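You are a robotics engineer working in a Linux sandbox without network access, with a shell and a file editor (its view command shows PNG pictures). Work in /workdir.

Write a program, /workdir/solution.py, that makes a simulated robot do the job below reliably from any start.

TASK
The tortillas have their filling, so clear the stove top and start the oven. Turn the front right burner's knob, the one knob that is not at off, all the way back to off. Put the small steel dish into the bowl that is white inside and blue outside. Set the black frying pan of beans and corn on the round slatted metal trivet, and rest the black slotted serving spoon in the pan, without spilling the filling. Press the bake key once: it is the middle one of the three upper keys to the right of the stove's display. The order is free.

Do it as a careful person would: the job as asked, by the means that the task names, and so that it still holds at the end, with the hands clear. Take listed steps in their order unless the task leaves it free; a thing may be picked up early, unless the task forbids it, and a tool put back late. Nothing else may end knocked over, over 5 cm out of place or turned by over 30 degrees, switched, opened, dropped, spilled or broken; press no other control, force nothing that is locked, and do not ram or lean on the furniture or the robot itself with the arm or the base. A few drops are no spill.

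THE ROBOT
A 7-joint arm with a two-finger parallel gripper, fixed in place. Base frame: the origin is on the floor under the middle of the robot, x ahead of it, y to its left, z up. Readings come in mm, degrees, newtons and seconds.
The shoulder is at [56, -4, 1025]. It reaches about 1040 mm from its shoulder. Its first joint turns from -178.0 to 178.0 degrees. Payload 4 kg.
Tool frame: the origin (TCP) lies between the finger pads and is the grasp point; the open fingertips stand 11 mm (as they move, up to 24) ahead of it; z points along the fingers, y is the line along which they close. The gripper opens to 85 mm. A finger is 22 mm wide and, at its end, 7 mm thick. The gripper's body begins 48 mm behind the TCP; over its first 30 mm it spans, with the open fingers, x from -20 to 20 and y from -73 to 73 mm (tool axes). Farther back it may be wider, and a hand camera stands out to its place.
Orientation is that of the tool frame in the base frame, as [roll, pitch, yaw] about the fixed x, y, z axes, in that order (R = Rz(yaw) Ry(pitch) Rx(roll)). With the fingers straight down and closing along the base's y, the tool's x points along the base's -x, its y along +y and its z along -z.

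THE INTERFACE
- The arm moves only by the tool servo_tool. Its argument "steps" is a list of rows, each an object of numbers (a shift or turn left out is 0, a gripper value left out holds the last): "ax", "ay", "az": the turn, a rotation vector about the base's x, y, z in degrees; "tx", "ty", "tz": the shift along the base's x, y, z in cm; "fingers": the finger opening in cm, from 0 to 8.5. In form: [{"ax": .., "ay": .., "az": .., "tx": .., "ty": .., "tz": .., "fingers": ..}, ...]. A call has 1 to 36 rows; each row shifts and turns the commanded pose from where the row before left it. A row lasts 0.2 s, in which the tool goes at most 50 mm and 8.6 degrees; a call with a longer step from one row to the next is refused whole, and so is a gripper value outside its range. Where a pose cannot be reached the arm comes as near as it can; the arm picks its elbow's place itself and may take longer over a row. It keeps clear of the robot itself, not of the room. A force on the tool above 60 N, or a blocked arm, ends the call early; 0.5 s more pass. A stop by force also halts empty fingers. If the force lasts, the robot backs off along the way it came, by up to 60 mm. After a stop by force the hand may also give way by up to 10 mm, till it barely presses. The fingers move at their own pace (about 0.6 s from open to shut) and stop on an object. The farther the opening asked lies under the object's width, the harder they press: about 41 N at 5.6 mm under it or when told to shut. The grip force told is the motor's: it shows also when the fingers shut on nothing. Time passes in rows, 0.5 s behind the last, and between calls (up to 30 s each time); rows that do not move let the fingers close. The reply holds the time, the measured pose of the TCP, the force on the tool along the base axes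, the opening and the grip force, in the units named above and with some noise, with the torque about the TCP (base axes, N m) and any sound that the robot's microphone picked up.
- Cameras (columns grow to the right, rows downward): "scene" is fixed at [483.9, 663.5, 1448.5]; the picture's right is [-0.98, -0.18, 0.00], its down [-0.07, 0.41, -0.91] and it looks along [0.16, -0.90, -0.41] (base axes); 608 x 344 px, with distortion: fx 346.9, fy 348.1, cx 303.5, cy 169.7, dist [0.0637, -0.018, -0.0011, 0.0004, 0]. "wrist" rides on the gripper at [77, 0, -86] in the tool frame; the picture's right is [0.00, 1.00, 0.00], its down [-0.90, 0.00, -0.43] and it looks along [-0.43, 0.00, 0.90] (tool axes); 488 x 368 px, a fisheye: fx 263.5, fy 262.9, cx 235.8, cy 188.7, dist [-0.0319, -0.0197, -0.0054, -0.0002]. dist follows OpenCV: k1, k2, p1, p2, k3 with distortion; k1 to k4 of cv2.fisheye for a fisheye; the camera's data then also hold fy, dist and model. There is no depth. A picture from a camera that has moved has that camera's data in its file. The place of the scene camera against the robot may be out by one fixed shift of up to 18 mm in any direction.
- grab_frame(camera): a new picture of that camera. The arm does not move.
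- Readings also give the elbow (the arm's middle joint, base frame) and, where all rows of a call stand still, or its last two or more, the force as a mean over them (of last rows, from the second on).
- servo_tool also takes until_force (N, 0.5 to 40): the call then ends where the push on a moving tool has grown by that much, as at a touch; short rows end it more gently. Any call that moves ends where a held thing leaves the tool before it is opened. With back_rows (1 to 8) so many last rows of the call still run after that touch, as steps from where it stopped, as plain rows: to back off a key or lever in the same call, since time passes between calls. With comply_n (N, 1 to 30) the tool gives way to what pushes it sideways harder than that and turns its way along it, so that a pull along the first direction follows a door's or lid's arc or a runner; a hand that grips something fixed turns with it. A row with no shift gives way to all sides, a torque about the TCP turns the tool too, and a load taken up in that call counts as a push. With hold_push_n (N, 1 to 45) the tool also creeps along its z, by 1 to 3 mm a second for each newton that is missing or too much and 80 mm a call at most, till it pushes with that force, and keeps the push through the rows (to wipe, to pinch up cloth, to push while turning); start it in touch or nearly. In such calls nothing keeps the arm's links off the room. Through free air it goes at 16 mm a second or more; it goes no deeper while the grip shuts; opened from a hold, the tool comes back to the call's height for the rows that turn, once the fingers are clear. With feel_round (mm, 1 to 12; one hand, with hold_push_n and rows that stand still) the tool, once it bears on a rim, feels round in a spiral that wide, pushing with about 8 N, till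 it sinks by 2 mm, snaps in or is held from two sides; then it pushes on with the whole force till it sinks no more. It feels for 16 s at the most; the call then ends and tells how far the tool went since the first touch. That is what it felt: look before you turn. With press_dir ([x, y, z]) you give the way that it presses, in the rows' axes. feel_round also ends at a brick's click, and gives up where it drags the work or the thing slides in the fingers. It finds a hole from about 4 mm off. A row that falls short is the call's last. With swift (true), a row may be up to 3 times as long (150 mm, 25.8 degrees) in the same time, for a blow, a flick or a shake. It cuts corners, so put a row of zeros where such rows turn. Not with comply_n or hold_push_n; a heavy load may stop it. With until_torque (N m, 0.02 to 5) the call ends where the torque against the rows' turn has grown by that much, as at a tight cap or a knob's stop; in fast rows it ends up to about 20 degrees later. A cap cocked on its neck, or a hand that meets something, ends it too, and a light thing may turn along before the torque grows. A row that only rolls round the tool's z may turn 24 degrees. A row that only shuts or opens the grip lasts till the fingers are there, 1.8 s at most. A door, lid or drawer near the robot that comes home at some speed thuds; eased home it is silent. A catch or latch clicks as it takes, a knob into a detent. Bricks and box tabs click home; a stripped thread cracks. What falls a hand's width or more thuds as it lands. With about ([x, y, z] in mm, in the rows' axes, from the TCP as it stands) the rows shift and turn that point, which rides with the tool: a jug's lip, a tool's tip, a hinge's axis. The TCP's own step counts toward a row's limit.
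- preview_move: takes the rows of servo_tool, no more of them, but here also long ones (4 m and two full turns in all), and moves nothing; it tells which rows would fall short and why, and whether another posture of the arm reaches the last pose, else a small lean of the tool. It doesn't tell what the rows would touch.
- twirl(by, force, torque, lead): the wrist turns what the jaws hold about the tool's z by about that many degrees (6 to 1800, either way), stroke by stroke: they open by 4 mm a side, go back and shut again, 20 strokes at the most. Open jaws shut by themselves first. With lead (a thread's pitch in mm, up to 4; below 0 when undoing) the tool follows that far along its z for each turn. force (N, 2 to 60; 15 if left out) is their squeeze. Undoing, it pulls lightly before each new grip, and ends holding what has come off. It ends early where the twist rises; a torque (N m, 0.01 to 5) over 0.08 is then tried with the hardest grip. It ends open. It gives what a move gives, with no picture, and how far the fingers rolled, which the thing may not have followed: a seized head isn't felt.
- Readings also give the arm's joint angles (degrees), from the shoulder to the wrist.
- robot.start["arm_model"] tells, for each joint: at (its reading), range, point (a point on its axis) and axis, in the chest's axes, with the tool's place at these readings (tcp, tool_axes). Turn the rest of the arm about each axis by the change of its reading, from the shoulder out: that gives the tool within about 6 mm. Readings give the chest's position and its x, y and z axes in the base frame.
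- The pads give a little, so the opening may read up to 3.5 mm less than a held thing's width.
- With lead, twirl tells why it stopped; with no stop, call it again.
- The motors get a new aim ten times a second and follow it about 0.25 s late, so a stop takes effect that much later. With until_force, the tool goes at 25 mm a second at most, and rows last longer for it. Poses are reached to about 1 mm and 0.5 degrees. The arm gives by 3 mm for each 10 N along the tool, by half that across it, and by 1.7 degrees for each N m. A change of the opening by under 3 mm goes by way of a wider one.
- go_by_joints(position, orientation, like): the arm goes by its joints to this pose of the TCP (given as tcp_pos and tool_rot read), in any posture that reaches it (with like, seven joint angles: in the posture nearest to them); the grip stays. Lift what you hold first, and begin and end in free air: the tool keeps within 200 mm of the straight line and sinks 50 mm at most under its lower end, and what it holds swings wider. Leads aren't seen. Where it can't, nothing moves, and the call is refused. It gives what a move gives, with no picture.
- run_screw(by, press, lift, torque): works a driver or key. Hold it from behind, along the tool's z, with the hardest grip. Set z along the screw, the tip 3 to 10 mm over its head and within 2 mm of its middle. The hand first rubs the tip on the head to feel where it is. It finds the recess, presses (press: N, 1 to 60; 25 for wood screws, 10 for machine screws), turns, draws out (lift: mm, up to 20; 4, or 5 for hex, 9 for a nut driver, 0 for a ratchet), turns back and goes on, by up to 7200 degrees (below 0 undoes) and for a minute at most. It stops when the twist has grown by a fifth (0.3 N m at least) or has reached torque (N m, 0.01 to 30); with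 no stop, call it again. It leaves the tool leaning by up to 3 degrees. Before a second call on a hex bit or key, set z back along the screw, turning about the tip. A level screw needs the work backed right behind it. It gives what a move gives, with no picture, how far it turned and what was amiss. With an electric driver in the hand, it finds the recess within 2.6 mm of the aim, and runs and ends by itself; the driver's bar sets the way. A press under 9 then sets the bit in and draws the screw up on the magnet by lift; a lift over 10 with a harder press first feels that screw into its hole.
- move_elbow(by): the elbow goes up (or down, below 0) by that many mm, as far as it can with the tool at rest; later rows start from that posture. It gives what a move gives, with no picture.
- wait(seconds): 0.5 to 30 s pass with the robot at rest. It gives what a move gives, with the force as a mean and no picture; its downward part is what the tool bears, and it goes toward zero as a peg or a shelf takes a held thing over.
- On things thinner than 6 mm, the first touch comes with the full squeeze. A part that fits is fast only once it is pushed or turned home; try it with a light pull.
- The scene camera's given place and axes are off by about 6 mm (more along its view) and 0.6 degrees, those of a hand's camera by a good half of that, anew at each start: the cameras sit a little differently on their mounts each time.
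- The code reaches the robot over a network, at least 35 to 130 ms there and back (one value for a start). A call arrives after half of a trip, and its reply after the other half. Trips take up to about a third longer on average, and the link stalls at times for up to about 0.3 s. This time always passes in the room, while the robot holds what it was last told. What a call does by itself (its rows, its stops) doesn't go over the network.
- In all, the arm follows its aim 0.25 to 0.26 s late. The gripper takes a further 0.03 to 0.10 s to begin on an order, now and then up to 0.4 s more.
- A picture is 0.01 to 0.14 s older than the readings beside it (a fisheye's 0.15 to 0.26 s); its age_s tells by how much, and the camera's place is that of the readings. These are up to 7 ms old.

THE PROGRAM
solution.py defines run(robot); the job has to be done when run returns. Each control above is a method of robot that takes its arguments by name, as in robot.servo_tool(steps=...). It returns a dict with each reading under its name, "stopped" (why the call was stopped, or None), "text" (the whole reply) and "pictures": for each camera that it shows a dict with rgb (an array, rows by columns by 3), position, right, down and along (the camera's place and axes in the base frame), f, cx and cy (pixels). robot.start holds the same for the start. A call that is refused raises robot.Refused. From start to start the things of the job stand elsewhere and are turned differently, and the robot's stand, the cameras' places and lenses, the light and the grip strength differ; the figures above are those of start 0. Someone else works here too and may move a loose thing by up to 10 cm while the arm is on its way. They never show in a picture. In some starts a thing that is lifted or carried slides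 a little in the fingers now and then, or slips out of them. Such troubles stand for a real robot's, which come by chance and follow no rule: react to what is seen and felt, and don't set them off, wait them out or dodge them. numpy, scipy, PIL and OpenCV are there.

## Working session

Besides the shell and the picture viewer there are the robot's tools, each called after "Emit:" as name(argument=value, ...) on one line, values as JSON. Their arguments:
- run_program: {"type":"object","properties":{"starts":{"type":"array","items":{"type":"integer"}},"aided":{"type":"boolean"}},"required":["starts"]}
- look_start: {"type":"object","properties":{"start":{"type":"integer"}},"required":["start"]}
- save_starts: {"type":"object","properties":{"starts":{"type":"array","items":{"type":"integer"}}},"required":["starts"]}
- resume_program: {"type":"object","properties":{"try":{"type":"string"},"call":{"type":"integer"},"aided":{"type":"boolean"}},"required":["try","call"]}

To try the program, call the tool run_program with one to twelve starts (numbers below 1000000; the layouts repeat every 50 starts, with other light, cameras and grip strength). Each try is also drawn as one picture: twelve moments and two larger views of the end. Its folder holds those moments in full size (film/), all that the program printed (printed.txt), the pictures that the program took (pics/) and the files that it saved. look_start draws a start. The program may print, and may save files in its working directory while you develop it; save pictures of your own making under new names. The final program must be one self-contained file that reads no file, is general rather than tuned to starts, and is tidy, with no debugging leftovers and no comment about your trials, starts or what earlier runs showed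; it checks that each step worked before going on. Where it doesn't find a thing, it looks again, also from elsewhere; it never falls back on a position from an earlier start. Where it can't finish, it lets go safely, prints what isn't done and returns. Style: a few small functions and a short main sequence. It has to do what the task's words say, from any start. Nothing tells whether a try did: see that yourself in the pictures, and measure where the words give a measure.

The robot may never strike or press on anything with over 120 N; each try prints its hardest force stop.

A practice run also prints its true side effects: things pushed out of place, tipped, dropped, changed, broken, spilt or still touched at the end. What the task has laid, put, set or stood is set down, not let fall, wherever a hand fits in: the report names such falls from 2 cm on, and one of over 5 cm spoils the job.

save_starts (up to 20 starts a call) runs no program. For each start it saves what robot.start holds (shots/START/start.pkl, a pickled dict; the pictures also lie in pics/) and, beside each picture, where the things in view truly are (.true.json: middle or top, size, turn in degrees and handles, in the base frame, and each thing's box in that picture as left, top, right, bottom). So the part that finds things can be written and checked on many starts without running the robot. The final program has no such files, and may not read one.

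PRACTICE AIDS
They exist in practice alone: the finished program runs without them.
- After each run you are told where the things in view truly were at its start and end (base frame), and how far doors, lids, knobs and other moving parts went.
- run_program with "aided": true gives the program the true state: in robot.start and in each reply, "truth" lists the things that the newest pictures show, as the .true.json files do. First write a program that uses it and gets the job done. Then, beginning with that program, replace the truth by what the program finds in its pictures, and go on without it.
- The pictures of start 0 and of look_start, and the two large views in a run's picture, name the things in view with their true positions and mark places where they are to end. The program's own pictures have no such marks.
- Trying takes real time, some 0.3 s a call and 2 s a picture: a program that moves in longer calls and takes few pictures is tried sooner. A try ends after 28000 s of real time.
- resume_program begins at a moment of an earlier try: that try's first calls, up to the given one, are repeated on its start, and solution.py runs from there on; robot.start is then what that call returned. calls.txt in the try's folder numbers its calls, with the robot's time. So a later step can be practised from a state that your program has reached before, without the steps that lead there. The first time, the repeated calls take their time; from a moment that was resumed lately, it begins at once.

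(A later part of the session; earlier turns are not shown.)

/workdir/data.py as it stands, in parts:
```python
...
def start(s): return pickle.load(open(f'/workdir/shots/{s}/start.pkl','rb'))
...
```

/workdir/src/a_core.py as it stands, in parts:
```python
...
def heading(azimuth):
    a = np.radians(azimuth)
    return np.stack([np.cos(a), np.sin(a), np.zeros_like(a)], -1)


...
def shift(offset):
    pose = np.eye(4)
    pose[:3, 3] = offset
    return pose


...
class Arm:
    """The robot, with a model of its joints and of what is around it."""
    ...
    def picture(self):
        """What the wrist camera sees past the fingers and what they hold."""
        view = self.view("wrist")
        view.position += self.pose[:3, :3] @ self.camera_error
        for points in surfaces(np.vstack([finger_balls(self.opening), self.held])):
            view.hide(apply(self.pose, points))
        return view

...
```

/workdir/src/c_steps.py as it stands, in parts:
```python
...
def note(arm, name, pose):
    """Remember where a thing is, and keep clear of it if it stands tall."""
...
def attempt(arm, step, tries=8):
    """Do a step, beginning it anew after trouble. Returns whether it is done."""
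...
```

View /workdir/v.png

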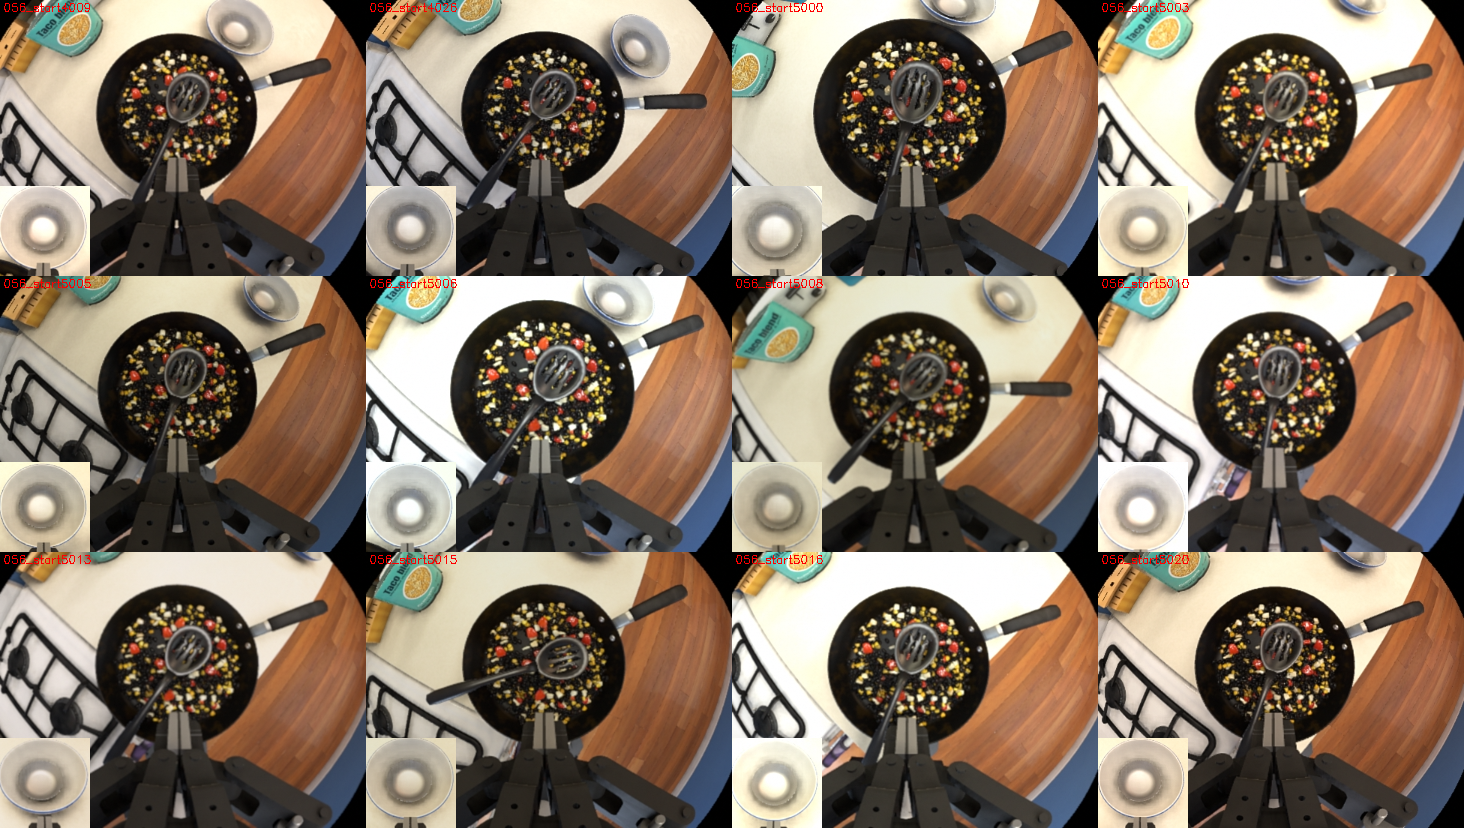

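Emit:
run_program(starts=[71325,88127,120028,233329,345631,451233,567836,678938,789002,890112,912313,999923])

```text
start 71325: the program ran to its end; ended at 621 s after 281 calls; force stops 0; side effects: none; picture: runs/057_start71325/film.png
truly, at the start (base frame, mm): front right burner knob middle [421.0, 45.0, 838.0], turned to 90.0 degrees (shut 0.0, open 180.0); small steel dish middle [806.0, 297.0, 924.0], turned -122.0 degrees; leftover bowl top [422.0, -758.0, 923.0], turned -72.0 degrees; frying pan middle [601.0, 0.0, 999.0], turned -90.0 degrees; trivet middle [406.0, -169.0, 924.0], turned 14.0 degrees; black slotted spoon middle [650.0, -564.0, 930.0], turned -106.0 degrees; bake key middle [1010.0, 235.0, 1144.0], slid to -0.0 (shut 0.0, open 2.0)
truly, at the end (base frame, mm): front right burner knob middle [421.0, 45.0, 838.0], turned to -0.0 degrees (shut 0.0, open 180.0); small steel dish middle [422.0, -769.0, 937.0], turned -137.0 degrees; leftover bowl top [423.0, -759.0, 923.0], turned -71.0 degrees; frying pan middle [410.0, -259.0, 986.0], turned -90.0 degrees; black slotted spoon middle [357.0, -95.0, 980.0], turned -51.0 degrees; bake key middle [1010.0, 235.0, 1144.0], slid to -0.0 (shut 0.0, open 2.0); front right burner cap middle [595.0, 103.0, 930.0], turned -90.0 degrees
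truly, parts that move: front right burner knob turns from 0 (shut) to 180 (open) degrees: 90 at the start, 0 to 90 on the way, -0 at the end; bake key slides from 0 (shut) to 2 (open) mm: -0 at the start, -0 to 1.5 on the way, -0 at the end; back right burner knob turns from 0 (shut) to 180 (open) degrees: 0 at the start, 0 to 0 on the way, 0 at the end; top drawer slides from 0 (shut) to 475 (open) mm: 0 at the start, 0 to 0 on the way, 0 at the end; browning dial turns from 0 (shut) to 240 (open) degrees: 100 at the start, 100 to 100 on the way, 100 at the end; toaster lever slides from 0 (shut) to 58 (open) mm: -0 at the start, -0 to -0 on the way, -0 at the end; blender power key slides from 0 (shut) to 2 (open) mm: -0 at the start, -0 to -0 on the way, -0 at the end; blender pulse key slides from 0 (shut) to 2 (open) mm: -0 at the start, -0 to -0 on the way, -0 at the end
All done.

start 88127: the program ran to its end; ended at 550 s after 249 calls; force stops 0; side effects: none; picture: runs/057_start88127/film.png
truly, at the start (base frame, mm): front right burner knob middle [321.0, -155.0, 838.0], turned to 90.0 degrees (shut 0.0, open 180.0); small steel dish middle [741.0, 101.0, 924.0], turned 54.0 degrees; leftover bowl top [422.0, -772.0, 923.0], turned -32.0 degrees; frying pan middle [501.0, -200.0, 999.0], turned -90.0 degrees; trivet middle [305.0, -460.0, 924.0], turned -27.0 degrees; black slotted spoon middle [580.0, -565.0, 930.0], turned -90.0 degrees; bake key middle [910.0, 35.0, 1144.0], slid to -0.0 (shut 0.0, open 2.0); right grate middle [614.0, -97.0, 927.0], turned -90.0 degrees
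truly, at the end (base frame, mm): front right burner knob middle [321.0, -155.0, 838.0], turned to 0.0 degrees (shut 0.0, open 180.0); small steel dish middle [428.0, -774.0, 935.0], turned -62.0 degrees; leftover bowl top [422.0, -772.0, 923.0], turned -32.0 degrees; frying pan middle [277.0, -545.0, 986.0], turned -109.0 degrees; black slotted spoon middle [280.0, -378.0, 980.0], turned -70.0 degrees; bake key middle [910.0, 35.0, 1144.0], slid to -0.0 (shut 0.0, open 2.0)
truly, parts that move: front right burner knob turns from 0 (shut) to 180 (open) degrees: 90 at the start, 0 to 90 on the way, 0 at the end; bake key slides from 0 (shut) to 2 (open) mm: -0 at the start, -0 to 1.5 on the way, -0 at the end; back right burner knob turns from 0 (shut) to 180 (open) degrees: 0 at the start, 0 to 0 on the way, 0 at the end; top drawer slides from 0 (shut) to 475 (open) mm: 0 at the start, 0 to 0 on the way, 0 at the end; browning dial turns from 0 (shut) to 240 (open) degrees: 100 at the start, 100 to 100 on the way, 100 at the end; toaster lever slides from 0 (shut) to 58 (open) mm: -0 at the start, -0 to -0 on the way, -0 at the end; blender power key slides from 0 (shut) to 2 (open) mm: -0 at the start, -0 to -0 on the way, -0 at the end; blender pulse key slides from 0 (shut) to 2 (open) mm: -0 at the start, -0 to -0 on the way, -0 at the end
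All done.

start 120028: the program ran to its end; ended at 545 s after 243 calls; force stops 0; side effects: none; picture: runs/057_start120028/film.png
truly, at the start (base frame, mm): front right burner knob middle [371.0, -105.0, 838.0], turned to 90.0 degrees (shut 0.0, open 180.0); small steel dish middle [755.0, 163.0, 924.0], turned 179.0 degrees; frying pan middle [551.0, -150.0, 999.0], turned -90.0 degrees; trivet middle [376.0, -451.0, 924.0], turned 111.0 degrees; black slotted spoon middle [630.0, -515.0, 930.0], turned -90.0 degrees; bake key middle [960.0, 85.0, 1144.0], slid to -0.0 (shut 0.0, open 2.0)
truly, at the end (base frame, mm): front right burner knob middle [371.0, -105.0, 838.0], turned to 0.0 degrees (shut 0.0, open 180.0); small steel dish middle [396.0, -857.0, 935.0], turned 133.0 degrees; leftover bowl top [395.0, -853.0, 923.0], turned -106.0 degrees; frying pan middle [355.0, -536.0, 986.0], turned -105.0 degrees; black slotted spoon middle [344.0, -369.0, 980.0], turned -65.0 degrees; bake key middle [960.0, 85.0, 1144.0], slid to -0.0 (shut 0.0, open 2.0)
truly, parts that move: front right burner knob turns from 0 (shut) to 180 (open) degrees: 90 at the start, 0 to 90 on the way, 0 at the end; bake key slides from 0 (shut) to 2 (open) mm: -0 at the start, -0 to 1.5 on the way, -0 at the end; back right burner knob turns from 0 (shut) to 180 (open) degrees: 0 at the start, 0 to 0 on the way, 0 at the end; top drawer slides from 0 (shut) to 475 (open) mm: 0 at the start, 0 to 0 on the way, 0 at the end; browning dial turns from 0 (shut) to 240 (open) degrees: 100 at the start, 100 to 100 on the way, 100 at the end; toaster lever slides from 0 (shut) to 58 (open) mm: -0 at the start, -0 to -0 on the way, -0 at the end; blender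 power key slides from 0 (shut) to 2 (open) mm: -0 at the start, -0 to -0 on the way, -0 at the end; blender pulse key slides from 0 (shut) to 2 (open) mm: -0 at the start, -0 to -0 on the way, -0 at the end
All done.

start 233329: the program ran to its end; ended at 528 s after 234 calls; force stops 0; side effects: none; picture: runs/057_start233329/film.png
truly, at the start (base frame, mm): front right burner knob middle [371.0, -105.0, 838.0], turned to 90.0 degrees (shut 0.0, open 180.0); small steel dish middle [761.0, 148.0, 924.0], turned 26.0 degrees; leftover bowl top [417.0, -828.0, 923.0], turned 20.0 degrees; frying pan middle [551.0, -150.0, 999.0], turned -90.0 degrees; trivet middle [368.0, -597.0, 924.0], turned -89.0 degrees; black slotted spoon middle [630.0, -515.0, 930.0], turned -90.0 degrees; bake key middle [960.0, 85.0, 1144.0], slid to -0.0 (shut 0.0, open 2.0); back right burner knob middle [371.0, -26.0, 838.0], turned to 0.0 degrees (shut 0.0, open 180.0)
truly, at the end (base frame, mm): front right burner knob middle [371.0, -105.0, 838.0], turned to 0.0 degrees (shut 0.0, open 180.0); small steel dish middle [415.0, -832.0, 935.0], turned -7.0 degrees; leftover bowl top [416.0, -828.0, 923.0], turned 20.0 degrees; frying pan middle [320.0, -673.0, 986.0], turned -125.0 degrees; black slotted spoon middle [365.0, -510.0, 980.0], turned -85.0 degrees; bake key middle [960.0, 85.0, 1144.0], slid to -0.0 (shut 0.0, open 2.0); cereal bowl middle [416.0, -828.0, 949.0], turned 20.0 degrees; top drawer middle [497.0, -490.0, 778.0], slid to 0.0 (shut 0.0, open 475.0); open bag of shredded cheese middle [736.0, -462.0, 1010.0], turned -92.0 degrees
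truly, parts that move: front right burner knob turns from 0 (shut) to 180 (open) degrees: 90 at the start, 0 to 90 on the way, 0 at the end; bake key slides from 0 (shut) to 2 (open) mm: -0 at the start, -0 to 1.5 on the way, -0 at the end; back right burner knob turns from 0 (shut) to 180 (open) degrees: 0 at the start, 0 to 0 on the way, 0 at the end; top drawer slides from 0 (shut) to 475 (open) mm: 0 at the start, 0 to 0 on the way, 0 at the end; browning dial turns from 0 (shut) to 240 (open) degrees: 100 at the start, 100 to 100 on the way, 100 at the end; toaster lever slides from 0 (shut) to 58 (open) mm: -0 at the start, -0 to -0 on the way, -0 at the end; narrow cupboard drawer slides from 0 (shut) to 475 (open) mm: 0 at the start, 0 to 0 on the way, 0 at the end; blender power key slides from 0 (shut) to 2 (open) mm: -0 at the start, -0 to -0 on the way, -0 at the end
All done.

start 345631: the program ran to its end; ended at 538 s after 245 calls; force stops 0; side effects: none; picture: runs/057_start345631/film.png
truly, at the start (base frame, mm): front right burner knob middle [337.0, 188.0, 838.0], turned to 90.0 degrees (shut 0.0, open 180.0); small steel dish middle [523.0, 710.0, 924.0], turned -45.0 degrees; frying pan middle [496.0, 284.0, 999.0], turned -45.0 degrees; trivet middle [629.0, -28.0, 924.0], turned 159.0 degrees; black slotted spoon middle [810.0, 81.0, 930.0], turned -45.0 degrees; bake key middle [619.0, 739.0, 1144.0], slid to -0.0 (shut 0.0, open 2.0)
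truly, at the end (base frame, mm): front right burner knob middle [337.0, 188.0, 838.0], turned to -0.0 degrees (shut 0.0, open 180.0); small steel dish middle [948.0, -221.0, 935.0], turned -123.0 degrees; leftover bowl top [945.0, -225.0, 923.0], turned 13.0 degrees; frying pan middle [660.0, -112.0, 986.0], turned -69.0 degrees; black slotted spoon middle [553.0, 20.0, 980.0], turned -30.0 degrees; bake key middle [619.0, 739.0, 1144.0], slid to -0.0 (shut 0.0, open 2.0); open bag of shredded cheese middle [847.0, 194.0, 1010.0], turned -47.0 degrees
truly, parts that move: front right burner knob turns from 0 (shut) to 180 (open) degrees: 90 at the start, -0 to 90 on the way, -0 at the end; bake key slides from 0 (shut) to 2 (open) mm: -0 at the start, -0 to 1.5 on the way, -0 at the end; back right burner knob turns from 0 (shut) to 180 (open) degrees: 0 at the start, 0 to 0 on the way, 0 at the end; top drawer slides from 0 (shut) to 475 (open) mm: 0 at the start, 0 to 0 on the way, 0 at the end; browning dial turns from 0 (shut) to 240 (open) degrees: 100 at the start, 100 to 100 on the way, 100 at the end; blender power key slides from 0 (shut) to 2 (open) mm: -0 at the start, -0 to -0 on the way, -0 at the end; toaster lever slides from 0 (shut) to 58 (open) mm: -0 at the start, -0 to -0 on the way, -0 at the end; blender pulse key slides from 0 (shut) to 2 (open) mm: -0 at the start, -0 to -0 on the way, -0 at the end
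All done.

start 451233: the program ran to its end; ended at 591 s after 262 calls; force stops 0; side effects: none; picture: runs/057_start451233/film.png
truly, at the start (base frame, mm): front right burner knob middle [321.0, -155.0, 838.0], turned to 90.0 degrees (shut 0.0, open 180.0); small steel dish middle [771.0, 107.0, 924.0], turned -80.0 degrees; leftover bowl top [380.0, -673.0, 923.0], turned -114.0 degrees; frying pan middle [501.0, -200.0, 999.0], turned -90.0 degrees; trivet middle [301.0, -386.0, 924.0], turned 30.0 degrees; black slotted spoon middle [580.0, -565.0, 930.0], turned -90.0 degrees
truly, at the end (base frame, mm): front right burner knob middle [321.0, -155.0, 838.0], turned to -0.0 degrees (shut 0.0, open 180.0); small steel dish middle [383.0, -676.0, 935.0], turned 158.0 degrees; leftover bowl top [380.0, -673.0, 923.0], turned -114.0 degrees; frying pan middle [279.0, -470.0, 986.0], turned -104.0 degrees; black slotted spoon middle [265.0, -305.0, 980.0], turned -65.0 degrees; front right burner cap middle [495.0, -97.0, 930.0], turned -90.0 degrees
truly, parts that move: front right burner knob turns from 0 (shut) to 180 (open) degrees: 90 at the start, 0 to 90 on the way, -0 at the end; back right burner knob turns from 0 (shut) to 180 (open) degrees: 0 at the start, 0 to 0 on the way, 0 at the end; bake key slides from 0 (shut) to 2 (open) mm: -0 at the start, -0 to 1.5 on the way, -0 at the end; top drawer slides from 0 (shut) to 475 (open) mm: 0 at the start, 0 to 0 on the way, 0 at the end; browning dial turns from 0 (shut) to 240 (open) degrees: 100 at the start, 100 to 100 on the way, 100 at the end; toaster lever slides from 0 (shut) to 58 (open) mm: -0 at the start, -0 to -0 on the way, -0 at the end; blender power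 key slides from 0 (shut) to 2 (open) mm: -0 at the start, -0 to -0 on the way, -0 at the end; blender pulse key slides from 0 (shut) to 2 (open) mm: -0 at the start, -0 to -0 on the way, -0 at the end
All done.

start 567836: the program ran to its end; ended at 540 s after 237 calls; force stops 0; side effects: none; picture: runs/057_start567836/film.png
truly, at the start (base frame, mm): front right burner knob middle [371.0, -155.0, 838.0], turned to 90.0 degrees (shut 0.0, open 180.0); small steel dish middle [768.0, 100.0, 924.0], turned 62.0 degrees; leftover bowl top [371.0, -730.0, 923.0], turned 112.0 degrees; frying pan middle [551.0, -200.0, 999.0], turned -90.0 degrees; trivet middle [401.0, -431.0, 924.0], turned -45.0 degrees; black slotted spoon middle [630.0, -565.0, 930.0], turned -90.0 degrees; bake key middle [960.0, 35.0, 1144.0], slid to -0.0 (shut 0.0, open 2.0); front tortilla middle [539.0, 298.0, 951.0]
truly, at the end (base frame, mm): front right burner knob middle [371.0, -155.0, 838.0], turned to -0.0 degrees (shut 0.0, open 180.0); small steel dish middle [364.0, -729.0, 936.0], turned 31.0 degrees; leftover bowl top [371.0, -730.0, 923.0], turned 112.0 degrees; frying pan middle [371.0, -516.0, 986.0], turned -109.0 degrees; black slotted spoon middle [376.0, -346.0, 980.0], turned -69.0 degrees; bake key middle [960.0, 35.0, 1144.0], slid to -0.0 (shut 0.0, open 2.0)
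truly, parts that move: front right burner knob turns from 0 (shut) to 180 (open) degrees: 90 at the start, 0 to 90 on the way, -0 at the end; bake key slides from 0 (shut) to 2 (open) mm: -0 at the start, -0 to 1.5 on the way, -0 at the end; back right burner knob turns from 0 (shut) to 180 (open) degrees: 0 at the start, 0 to 0 on the way, 0 at the end; top drawer slides from 0 (shut) to 475 (open) mm: 0 at the start, 0 to 0 on the way, 0 at the end; browning dial turns from 0 (shut) to 240 (open) degrees: 100 at the start, 100 to 100 on the way, 100 at the end; toaster lever slides from 0 (shut) to 58 (open) mm: -0 at the start, -0 to -0 on the way, -0 at the end; blender power key slides from 0 (shut) to 2 (open) mm: -0 at the start, -0 to -0 on the way, -0 at the end; blender pulse key slides from 0 (shut) to 2 (open) mm: -0 at the start, -0 to -0 on the way, -0 at the end
All done.

start 678938: the program ran to its end; ended at 530 s after 243 calls; force stops 0; side effects: none; picture: runs/057_start678938/film.png
truly, at the start (base frame, mm): front right burner knob middle [337.0, 188.0, 838.0], turned to 90.0 degrees (shut 0.0, open 180.0); small steel dish middle [523.0, 723.0, 924.0], turned -115.0 degrees; frying pan middle [496.0, 284.0, 999.0], turned -45.0 degrees; trivet middle [577.0, -37.0, 924.0], turned -124.0 degrees; black slotted spoon middle [810.0, 81.0, 930.0], turned -45.0 degrees; bake key middle [619.0, 739.0, 1144.0], slid to -0.0 (shut 0.0, open 2.0)
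truly, at the end (base frame, mm): front right burner knob middle [337.0, 188.0, 838.0], turned to 0.0 degrees (shut 0.0, open 180.0); small steel dish middle [938.0, -404.0, 935.0], turned 125.0 degrees; frying pan middle [623.0, -114.0, 986.0], turned -60.0 degrees; black slotted spoon middle [500.0, -1.0, 980.0], turned -20.0 degrees
truly, parts that move: front right burner knob turns from 0 (shut) to 180 (open) degrees: 90 at the start, 0 to 90 on the way, 0 at the end; bake key slides from 0 (shut) to 2 (open) mm: -0 at the start, -0 to 1.5 on the way, -0 at the end; back right burner knob turns from 0 (shut) to 180 (open) degrees: 0 at the start, 0 to 0 on the way, 0 at the end; top drawer slides from 0 (shut) to 475 (open) mm: 0 at the start, 0 to 0 on the way, 0 at the end; browning dial turns from 0 (shut) to 240 (open) degrees: 100 at the start, 100 to 100 on the way, 100 at the end; toaster lever slides from 0 (shut) to 58 (open) mm: -0 at the start, -0 to -0 on the way, -0 at the end; blender power key slides from 0 (shut) to 2 (open) mm: -0 at the start, -0 to -0 on the way, -0 at the end; blender pulse key slides from 0 (shut) to 2 (open) mm: -0 at the start, -0 to -0 on the way, -0 at the end
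All done.

start 789002: the program ran to its end; ended at 635 s after 280 calls; force stops 0; side effects: none; picture: runs/057_start789002/film.png
truly, at the start (base frame, mm): front right burner knob middle [371.0, 95.0, 838.0], turned to 90.0 degrees (shut 0.0, open 180.0); small steel dish middle [839.0, 344.0, 924.0], turned -30.0 degrees; leftover bowl top [373.0, -718.0, 923.0], turned 131.0 degrees; frying pan middle [551.0, 50.0, 999.0], turned -90.0 degrees; trivet middle [406.0, -190.0, 924.0], turned -180.0 degrees; black slotted spoon middle [630.0, -315.0, 930.0], turned -90.0 degrees
truly, at the end (base frame, mm): front right burner knob middle [371.0, 95.0, 838.0], turned to -0.0 degrees (shut 0.0, open 180.0); small steel dish middle [374.0, -717.0, 935.0], turned -148.0 degrees; leftover bowl top [373.0, -718.0, 923.0], turned 131.0 degrees; frying pan middle [415.0, -280.0, 986.0], turned -85.0 degrees; black slotted spoon middle [346.0, -123.0, 980.0], turned -45.0 degrees; open bag of shredded cheese middle [736.0, -262.0, 1010.0], turned -92.0 degrees
truly, parts that move: front right burner knob turns from 0 (shut) to 180 (open) degrees: 90 at the start, -0 to 90 on the way, -0 at the end; bake key slides from 0 (shut) to 2 (open) mm: -0 at the start, -0 to 1.5 on the way, -0 at the end; back right burner knob turns from 0 (shut) to 180 (open) degrees: 0 at the start, 0 to 0 on the way, 0 at the end; top drawer slides from 0 (shut) to 475 (open) mm: 0 at the start, 0 to 0 on the way, 0 at the end; browning dial turns from 0 (shut) to 240 (open) degrees: 100 at the start, 100 to 100 on the way, 100 at the end; toaster lever slides from 0 (shut) to 58 (open) mm: -0 at the start, -0 to -0 on the way, -0 at the end; blender power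 key slides from 0 (shut) to 2 (open) mm: -0 at the start, -0 to -0 on the way, -0 at the end; blender pulse key slides from 0 (shut) to 2 (open) mm: -0 at the start, -0 to -0 on the way, -0 at the end
All done.

start 890112: the program ran to its end; ended at 543 s after 244 calls; force stops 0; side effects: none; picture: runs/057_start890112/film.png
truly, at the start (base frame, mm): front right burner knob middle [321.0, -155.0, 838.0], turned to 90.0 degrees (shut 0.0, open 180.0); small steel dish middle [727.0, 110.0, 924.0], turned -87.0 degrees; leftover bowl top [410.0, -791.0, 923.0], turned 115.0 degrees; frying pan middle [501.0, -200.0, 999.0], turned -90.0 degrees; trivet middle [363.0, -434.0, 924.0], turned -52.0 degrees; black slotted spoon middle [580.0, -565.0, 930.0], turned -90.0 degrees; bake key middle [910.0, 35.0, 1144.0], slid to -0.0 (shut 0.0, open 2.0); front tortilla middle [489.0, 298.0, 951.0]
truly, at the end (base frame, mm): front right burner knob middle [321.0, -155.0, 838.0], turned to 0.0 degrees (shut 0.0, open 180.0); small steel dish middle [412.0, -794.0, 935.0], turned -125.0 degrees; leftover bowl top [410.0, -791.0, 923.0], turned 116.0 degrees; frying pan middle [335.0, -518.0, 986.0], turned -110.0 degrees; black slotted spoon middle [343.0, -346.0, 980.0], turned -69.0 degrees; bake key middle [910.0, 35.0, 1144.0], slid to -0.0 (shut 0.0, open 2.0); open bag of shredded cheese middle [686.0, -512.0, 1010.0], turned -92.0 degrees
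truly, parts that move: front right burner knob turns from 0 (shut) to 180 (open) degrees: 90 at the start, 0 to 90 on the way, 0 at the end; bake key slides from 0 (shut) to 2 (open) mm: -0 at the start, -0 to 1.5 on the way, -0 at the end; back right burner knob turns from 0 (shut) to 180 (open) degrees: 0 at the start, 0 to 0 on the way, 0 at the end; top drawer slides from 0 (shut) to 475 (open) mm: 0 at the start, 0 to 0 on the way, 0 at the end; browning dial turns from 0 (shut) to 240 (open) degrees: 100 at the start, 100 to 100 on the way, 100 at the end; toaster lever slides from 0 (shut) to 58 (open) mm: -0 at the start, -0 to -0 on the way, -0 at the end; blender power key slides from 0 (shut) to 2 (open) mm: -0 at the start, -0 to -0 on the way, -0 at the end; blender pulse key slides from 0 (shut) to 2 (open) mm: -0 at the start, -0 to -0 on the way, -0 at the end
All done.

start 912313: the program ran to its end; ended at 557 s after 245 calls; force stops 0; side effects: none; picture: runs/057_start912313/film.png
truly, at the start (base frame, mm): front right burner knob middle [372.0, 82.0, 838.0], turned to 90.0 degrees (shut 0.0, open 180.0); small steel dish middle [558.0, 604.0, 924.0], turned -45.0 degrees; frying pan middle [531.0, 178.0, 999.0], turned -45.0 degrees; trivet middle [561.0, -54.0, 924.0], turned 63.0 degrees; black slotted spoon middle [827.0, -161.0, 930.0], turned -100.0 degrees; bake key middle [654.0, 634.0, 1144.0], slid to -0.0 (shut 0.0, open 2.0)
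truly, at the end (base frame, mm): front right burner knob middle [372.0, 82.0, 838.0], turned to -0.0 degrees (shut 0.0, open 180.0); small steel dish middle [930.0, -440.0, 935.0], turned -159.0 degrees; frying pan middle [598.0, -132.0, 986.0], turned -64.0 degrees; black slotted spoon middle [493.0, 6.0, 980.0], turned -40.0 degrees; front right burner cap middle [454.0, 246.0, 930.0], turned -45.0 degrees
truly, parts that move: front right burner knob turns from 0 (shut) to 180 (open) degrees: 90 at the start, -0 to 90 on the way, -0 at the end; bake key slides from 0 (shut) to 2 (open) mm: -0 at the start, -0 to 1.5 on the way, -0 at the end; back right burner knob turns from 0 (shut) to 180 (open) degrees: 0 at the start, 0 to 0 on the way, 0 at the end; top drawer slides from 0 (shut) to 475 (open) mm: 0 at the start, 0 to 0 on the way, 0 at the end; browning dial turns from 0 (shut) to 240 (open) degrees: 100 at the start, 100 to 100 on the way, 100 at the end; toaster lever slides from 0 (shut) to 58 (open) mm: -0 at the start, -0 to -0 on the way, -0 at the end; blender power key slides from 0 (shut) to 2 (open) mm: -0 at the start, -0 to -0 on the way, -0 at the end; blender pulse key slides from 0 (shut) to 2 (open) mm: -0 at the start, -0 to -0 on the way, -0 at the end
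All done.

start 999923: the program ran to its end; ended at 659 s after 286 calls; force stops 0; side effects: none; picture: runs/057_start999923/film.png
truly, at the start (base frame, mm): front right burner knob middle [400.0, -54.0, 838.0], turned to 90.0 degrees (shut 0.0, open 180.0); small steel dish middle [928.0, -225.0, 924.0], turned -2.0 degrees; leftover bowl top [37.0, -740.0, 923.0], turned -1.0 degrees; frying pan middle [496.0, -213.0, 999.0], turned -135.0 degrees; trivet middle [144.0, -358.0, 924.0], turned 84.0 degrees; black slotted spoon middle [294.0, -527.0, 930.0], turned -135.0 degrees
truly, at the end (base frame, mm): front right burner knob middle [400.0, -54.0, 838.0], turned to 0.0 degrees (shut 0.0, open 180.0); small steel dish middle [35.0, -742.0, 935.0], turned -98.0 degrees; leftover bowl top [37.0, -740.0, 923.0], turned -1.0 degrees; frying pan middle [100.0, -439.0, 986.0], turned -120.0 degrees; black slotted spoon middle [138.0, -272.0, 980.0], turned -81.0 degrees; open bag of shredded cheese middle [406.0, -564.0, 1010.0], turned -137.0 degrees
truly, parts that move: front right burner knob turns from 0 (shut) to 180 (open) degrees: 90 at the start, -0 to 90 on the way, 0 at the end; bake key slides from 0 (shut) to 2 (open) mm: -0 at the start, -0 to 1.5 on the way, -0 at the end; back right burner knob turns from 0 (shut) to 180 (open) degrees: 0 at the start, 0 to 0 on the way, 0 at the end; top drawer slides from 0 (shut) to 475 (open) mm: 0 at the start, 0 to 0 on the way, 0 at the end; browning dial turns from 0 (shut) to 240 (open) degrees: 100 at the start, 100 to 100 on the way, 100 at the end; toaster lever slides from 0 (shut) to 58 (open) mm: -0 at the start, -0 to -0 on the way, -0 at the end; blender power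 key slides from 0 (shut) to 2 (open) mm: -0 at the start, -0 to -0 on the way, -0 at the end; blender pulse key slides from 0 (shut) to 2 (open) mm: -0 at the start, -0 to -0 on the way, -0 at the end
All done.
```

```bash
cd /workdir; python3 rep.py 057 -s | cut -c1-200; cat > t.py <<'E'
import glob,numpy as np
n=0
for f in sorted(glob.glob('runs/0[2-9]*/log.txt')):
    last={}; wh=''; L=open(f).read().split('\n')
    if not any('spot_key' in l for l in L): continue
    n+=1; held=False
    for l in L:
        if ' PIC ' in l: wh=l
        if 'left the tool' in l or 'fingers are empty' in l or 'missed' in l: last.pop('spot_dish',None); last.pop('spot_spoon',None)
        if 'carry_pan' in l or 'twist_pan' in l and 'move' in l: last.pop('spot_pan',None)
        if l.startswith('#S spot_') and l.split()[1] in('spot_bowl','spot_trivet','spot_pan','spot_dish','spot_spoon'):
            w=l.split()
            if w[5]!='ok': continue
            p=np.array(w[6:8],float)
            if w[1] in last and np.linalg.norm(p-last[w[1]][0])>14: print(f[5:-8],w[1],'pic',last[w[1]][1],'->',w[3],(p-last[w[1]][0]).round(),w[4],wh.split('<')[-2:][0][:22])
            last[w[1]]=(p,w[3])
print(n)
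E
python3 t.py
```

```text
spot_stove ok 12 of 12 [61.  63.3 70.  75.5]
measure_stove ok 24 of 24 [54.  57.  71.5 80.1]
spot_pan ok 135 of 135 [56. 73. 78. 83.]
spot_bowl ok 60 of 61 [18. 50. 66. 78.]
shows_dish 24 of 36
spot_dish ok 35 of 39 [34.  55.8 78.  93. ]
spot_spoon ok 36 of 36 [60.  74.  84.5 88. ]
spot_shifted ok 27 of 27 [39.  50.2 69.  86.4]
shows_spoon 24 of 24
spot_trivet ok 27 of 27 [57.  67.2 82.  86.4]
spot_far_trivet ok 27 of 96 [ 3.  21.  36.5 61.5]
spot_key ok 12 of 12 [65.  83.2 90.5 94.8]
025_start139 spot_pan pic 2 -> 10 [-13.  -7.] 0.79 find:775
027_start301 spot_pan pic 2 -> 8 [-18.   7.] 0.83 find:789
027_start303 spot_pan pic 2 -> 8 [  3. -14.] 0.78 find:789
027_start303 spot_dish pic 18 -> 20 [-112.  -66.] 0.51 pick_dish:999
027_start303 spot_dish pic 20 -> 24 [111.  66.] 0.80 find:789
027_start307 spot_pan pic 2 -> 8 [ -5. -17.] 0.81 find:789
027_start308 spot_pan pic 2 -> 8 [ -1. -15.] 0.83 find:789
029_start111 spot_spoon pic 61 -> 96 [-31.  -3.] 0.52 find:789
032_start400 spot_pan pic 2 -> 8 [-15.  -3.] 0.82 find:792
032_start409 spot_pan pic 2 -> 8 [-16.  -6.] 0.77 find:792
032_start413 spot_pan pic 2 -> 8 [ 13. -17.] 0.78 find:792
032_start415 spot_pan pic 2 -> 8 [-16.   6.] 0.81 find:792
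032_start423 spot_pan pic 2 -> 8 [-14. -10.] 0.79 find:792
034_start502 spot_pan pic 2 -> 8 [-23. -15.] 0.86 find:791
034_start508 spot_pan pic 2 -> 8 [ -8. -12.] 0.82 find:791
034_start513 spot_pan pic 2 -> 8 [ 12. -15.] 0.77 find:791
034_start535 spot_pan pic 2 -> 8 [-16.   1.] 0.83 find:791
040_start134 spot_trivet pic 32 -> 37 [ 71. -55.] 0.88 find:790
040_start134 spot_bowl pic 21 -> 50 [  1. -21.] 0.82 dish_is_in_bowl:1046
040_start139 spot_pan pic 2 -> 8 [-13. -11.] 0.78 find:790
041_start1000 spot_pan pic 2 -> 8 [ -7. -14.] 0.81 find:790
041_start1000 spot_dish pic 18 -> 19 [-31.  11.] 0.70 pick_dish:1021
041_start1001 spot_pan pic 2 -> 8 [-16.  -1.] 0.83 find:790
041_start1002 spot_pan pic 2 -> 8 [ -0. -14.] 0.79 find:790
041_start1006 spot_pan pic 2 -> 8 [-15.   4.] 0.78 find:790
041_start1018 spot_pan pic 2 -> 8 [-20.  -1.] 0.81 find:790
043_start1016 spot_dish pic 18 -> 20 [ 36. -17.] 0.66 pick_dish:1025
043_start1024 spot_pan pic 2 -> 8 [  2. -15.] 0.80 find:795
043_start1026 spot_dish pic 20 -> 21 [ 75. -11.] 0.61 pick_dish:1025
045_start1027 spot_pan pic 2 -> 8 [-20.   8.] 0.79 find:800
045_start1110 spot_pan pic 2 -> 8 [-14.   6.] 0.82 find:800
049_start2004 spot_pan pic 2 -> 8 [ -2. -19.] 0.77 find:800
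049_start2009 spot_pan pic 2 -> 8 [-16.  -5.] 0.76 find:800
049_start2012 spot_pan pic 2 -> 8 [-12.  10.] 0.81 find:800
049_start2023 spot_pan pic 2 -> 8 [ -6. -13.] 0.83 find:800
049_start2026 spot_pan pic 2 -> 8 [-18.   4.] 0.72 find:800
049_start2029 spot_pan pic 2 -> 8 [-17.  -7.] 0.82 find:800
049_start2033 spot_pan pic 2 -> 8 [-5. 16.] 0.79 find:800
049_start2036 spot_pan pic 2 -> 8 [-25.  -3.] 0.81 find:800
051_start3005 spot_bowl pic 53 -> 58 [389. 319.] 0.49 dish_is_in_bowl:1058
051_start3005 spot_bowl pic 58 -> 60 [-384. -322.] 0.61 dish_is_in_bowl:1058
052_start3020 spot_pan pic 2 -> 8 [15. -4.] 0.77 find:812
052_start3024 spot_pan pic 2 -> 8 [  1. -15.] 0.75 find:812
153
```

```bash
cd /workdir && cat exp.sh; cat x10.py | head -40; cat > x11.py <<'E'
# experiment: the bowl is not where it was seen on the first try
_ways0=ways_into_bowl; _FAKED=[]
def ways_into_bowl(arm,bowl,in_hand):
    if not _FAKED:
        r=np.random.default_rng(int(abs(arm.robot.start['tcp_pos'][0]*977))); d=r.uniform(30,100)*heading(r.uniform(0,360))
        _FAKED.append(d); print('fake',d.round()); bowl=shift(d)@bowl; note(arm,'bowl',bowl)
    return _ways0(arm,bowl,in_hand)
_put0=put
def put(arm,over,rest,opening,slack,early=20):
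    if early==20: arm.picture()
    return _put0(arm,over,rest,opening,slack,early)
def _run0(robot):
    arm=Arm(robot)
    print([attempt(arm,s) for s in(find_stove,calibrate_camera,survey_kitchen,dish_into_bowl)])
E
```

```text
#!/bin/bash
cd /workdir/src; cat a_core.py b_vision.py c_steps.py d_dev.py $2 ../$1 > ../solution.py
python3 -c "compile(open('/workdir/solution.py').read(),'s','exec')"
_ss=spot_stove; _n=[0]
def spot_stove(view):
    r=_ss(view); _n[0]+=1
    return r@shift(BURNER)@turn(Z,54)@shift(-BURNER) if _n[0]==1 and r is not None else r
def _run0(robot):
    arm=Arm(robot)
    for step in (find_stove, calibrate_camera, survey_kitchen): print(attempt(arm, step))
```

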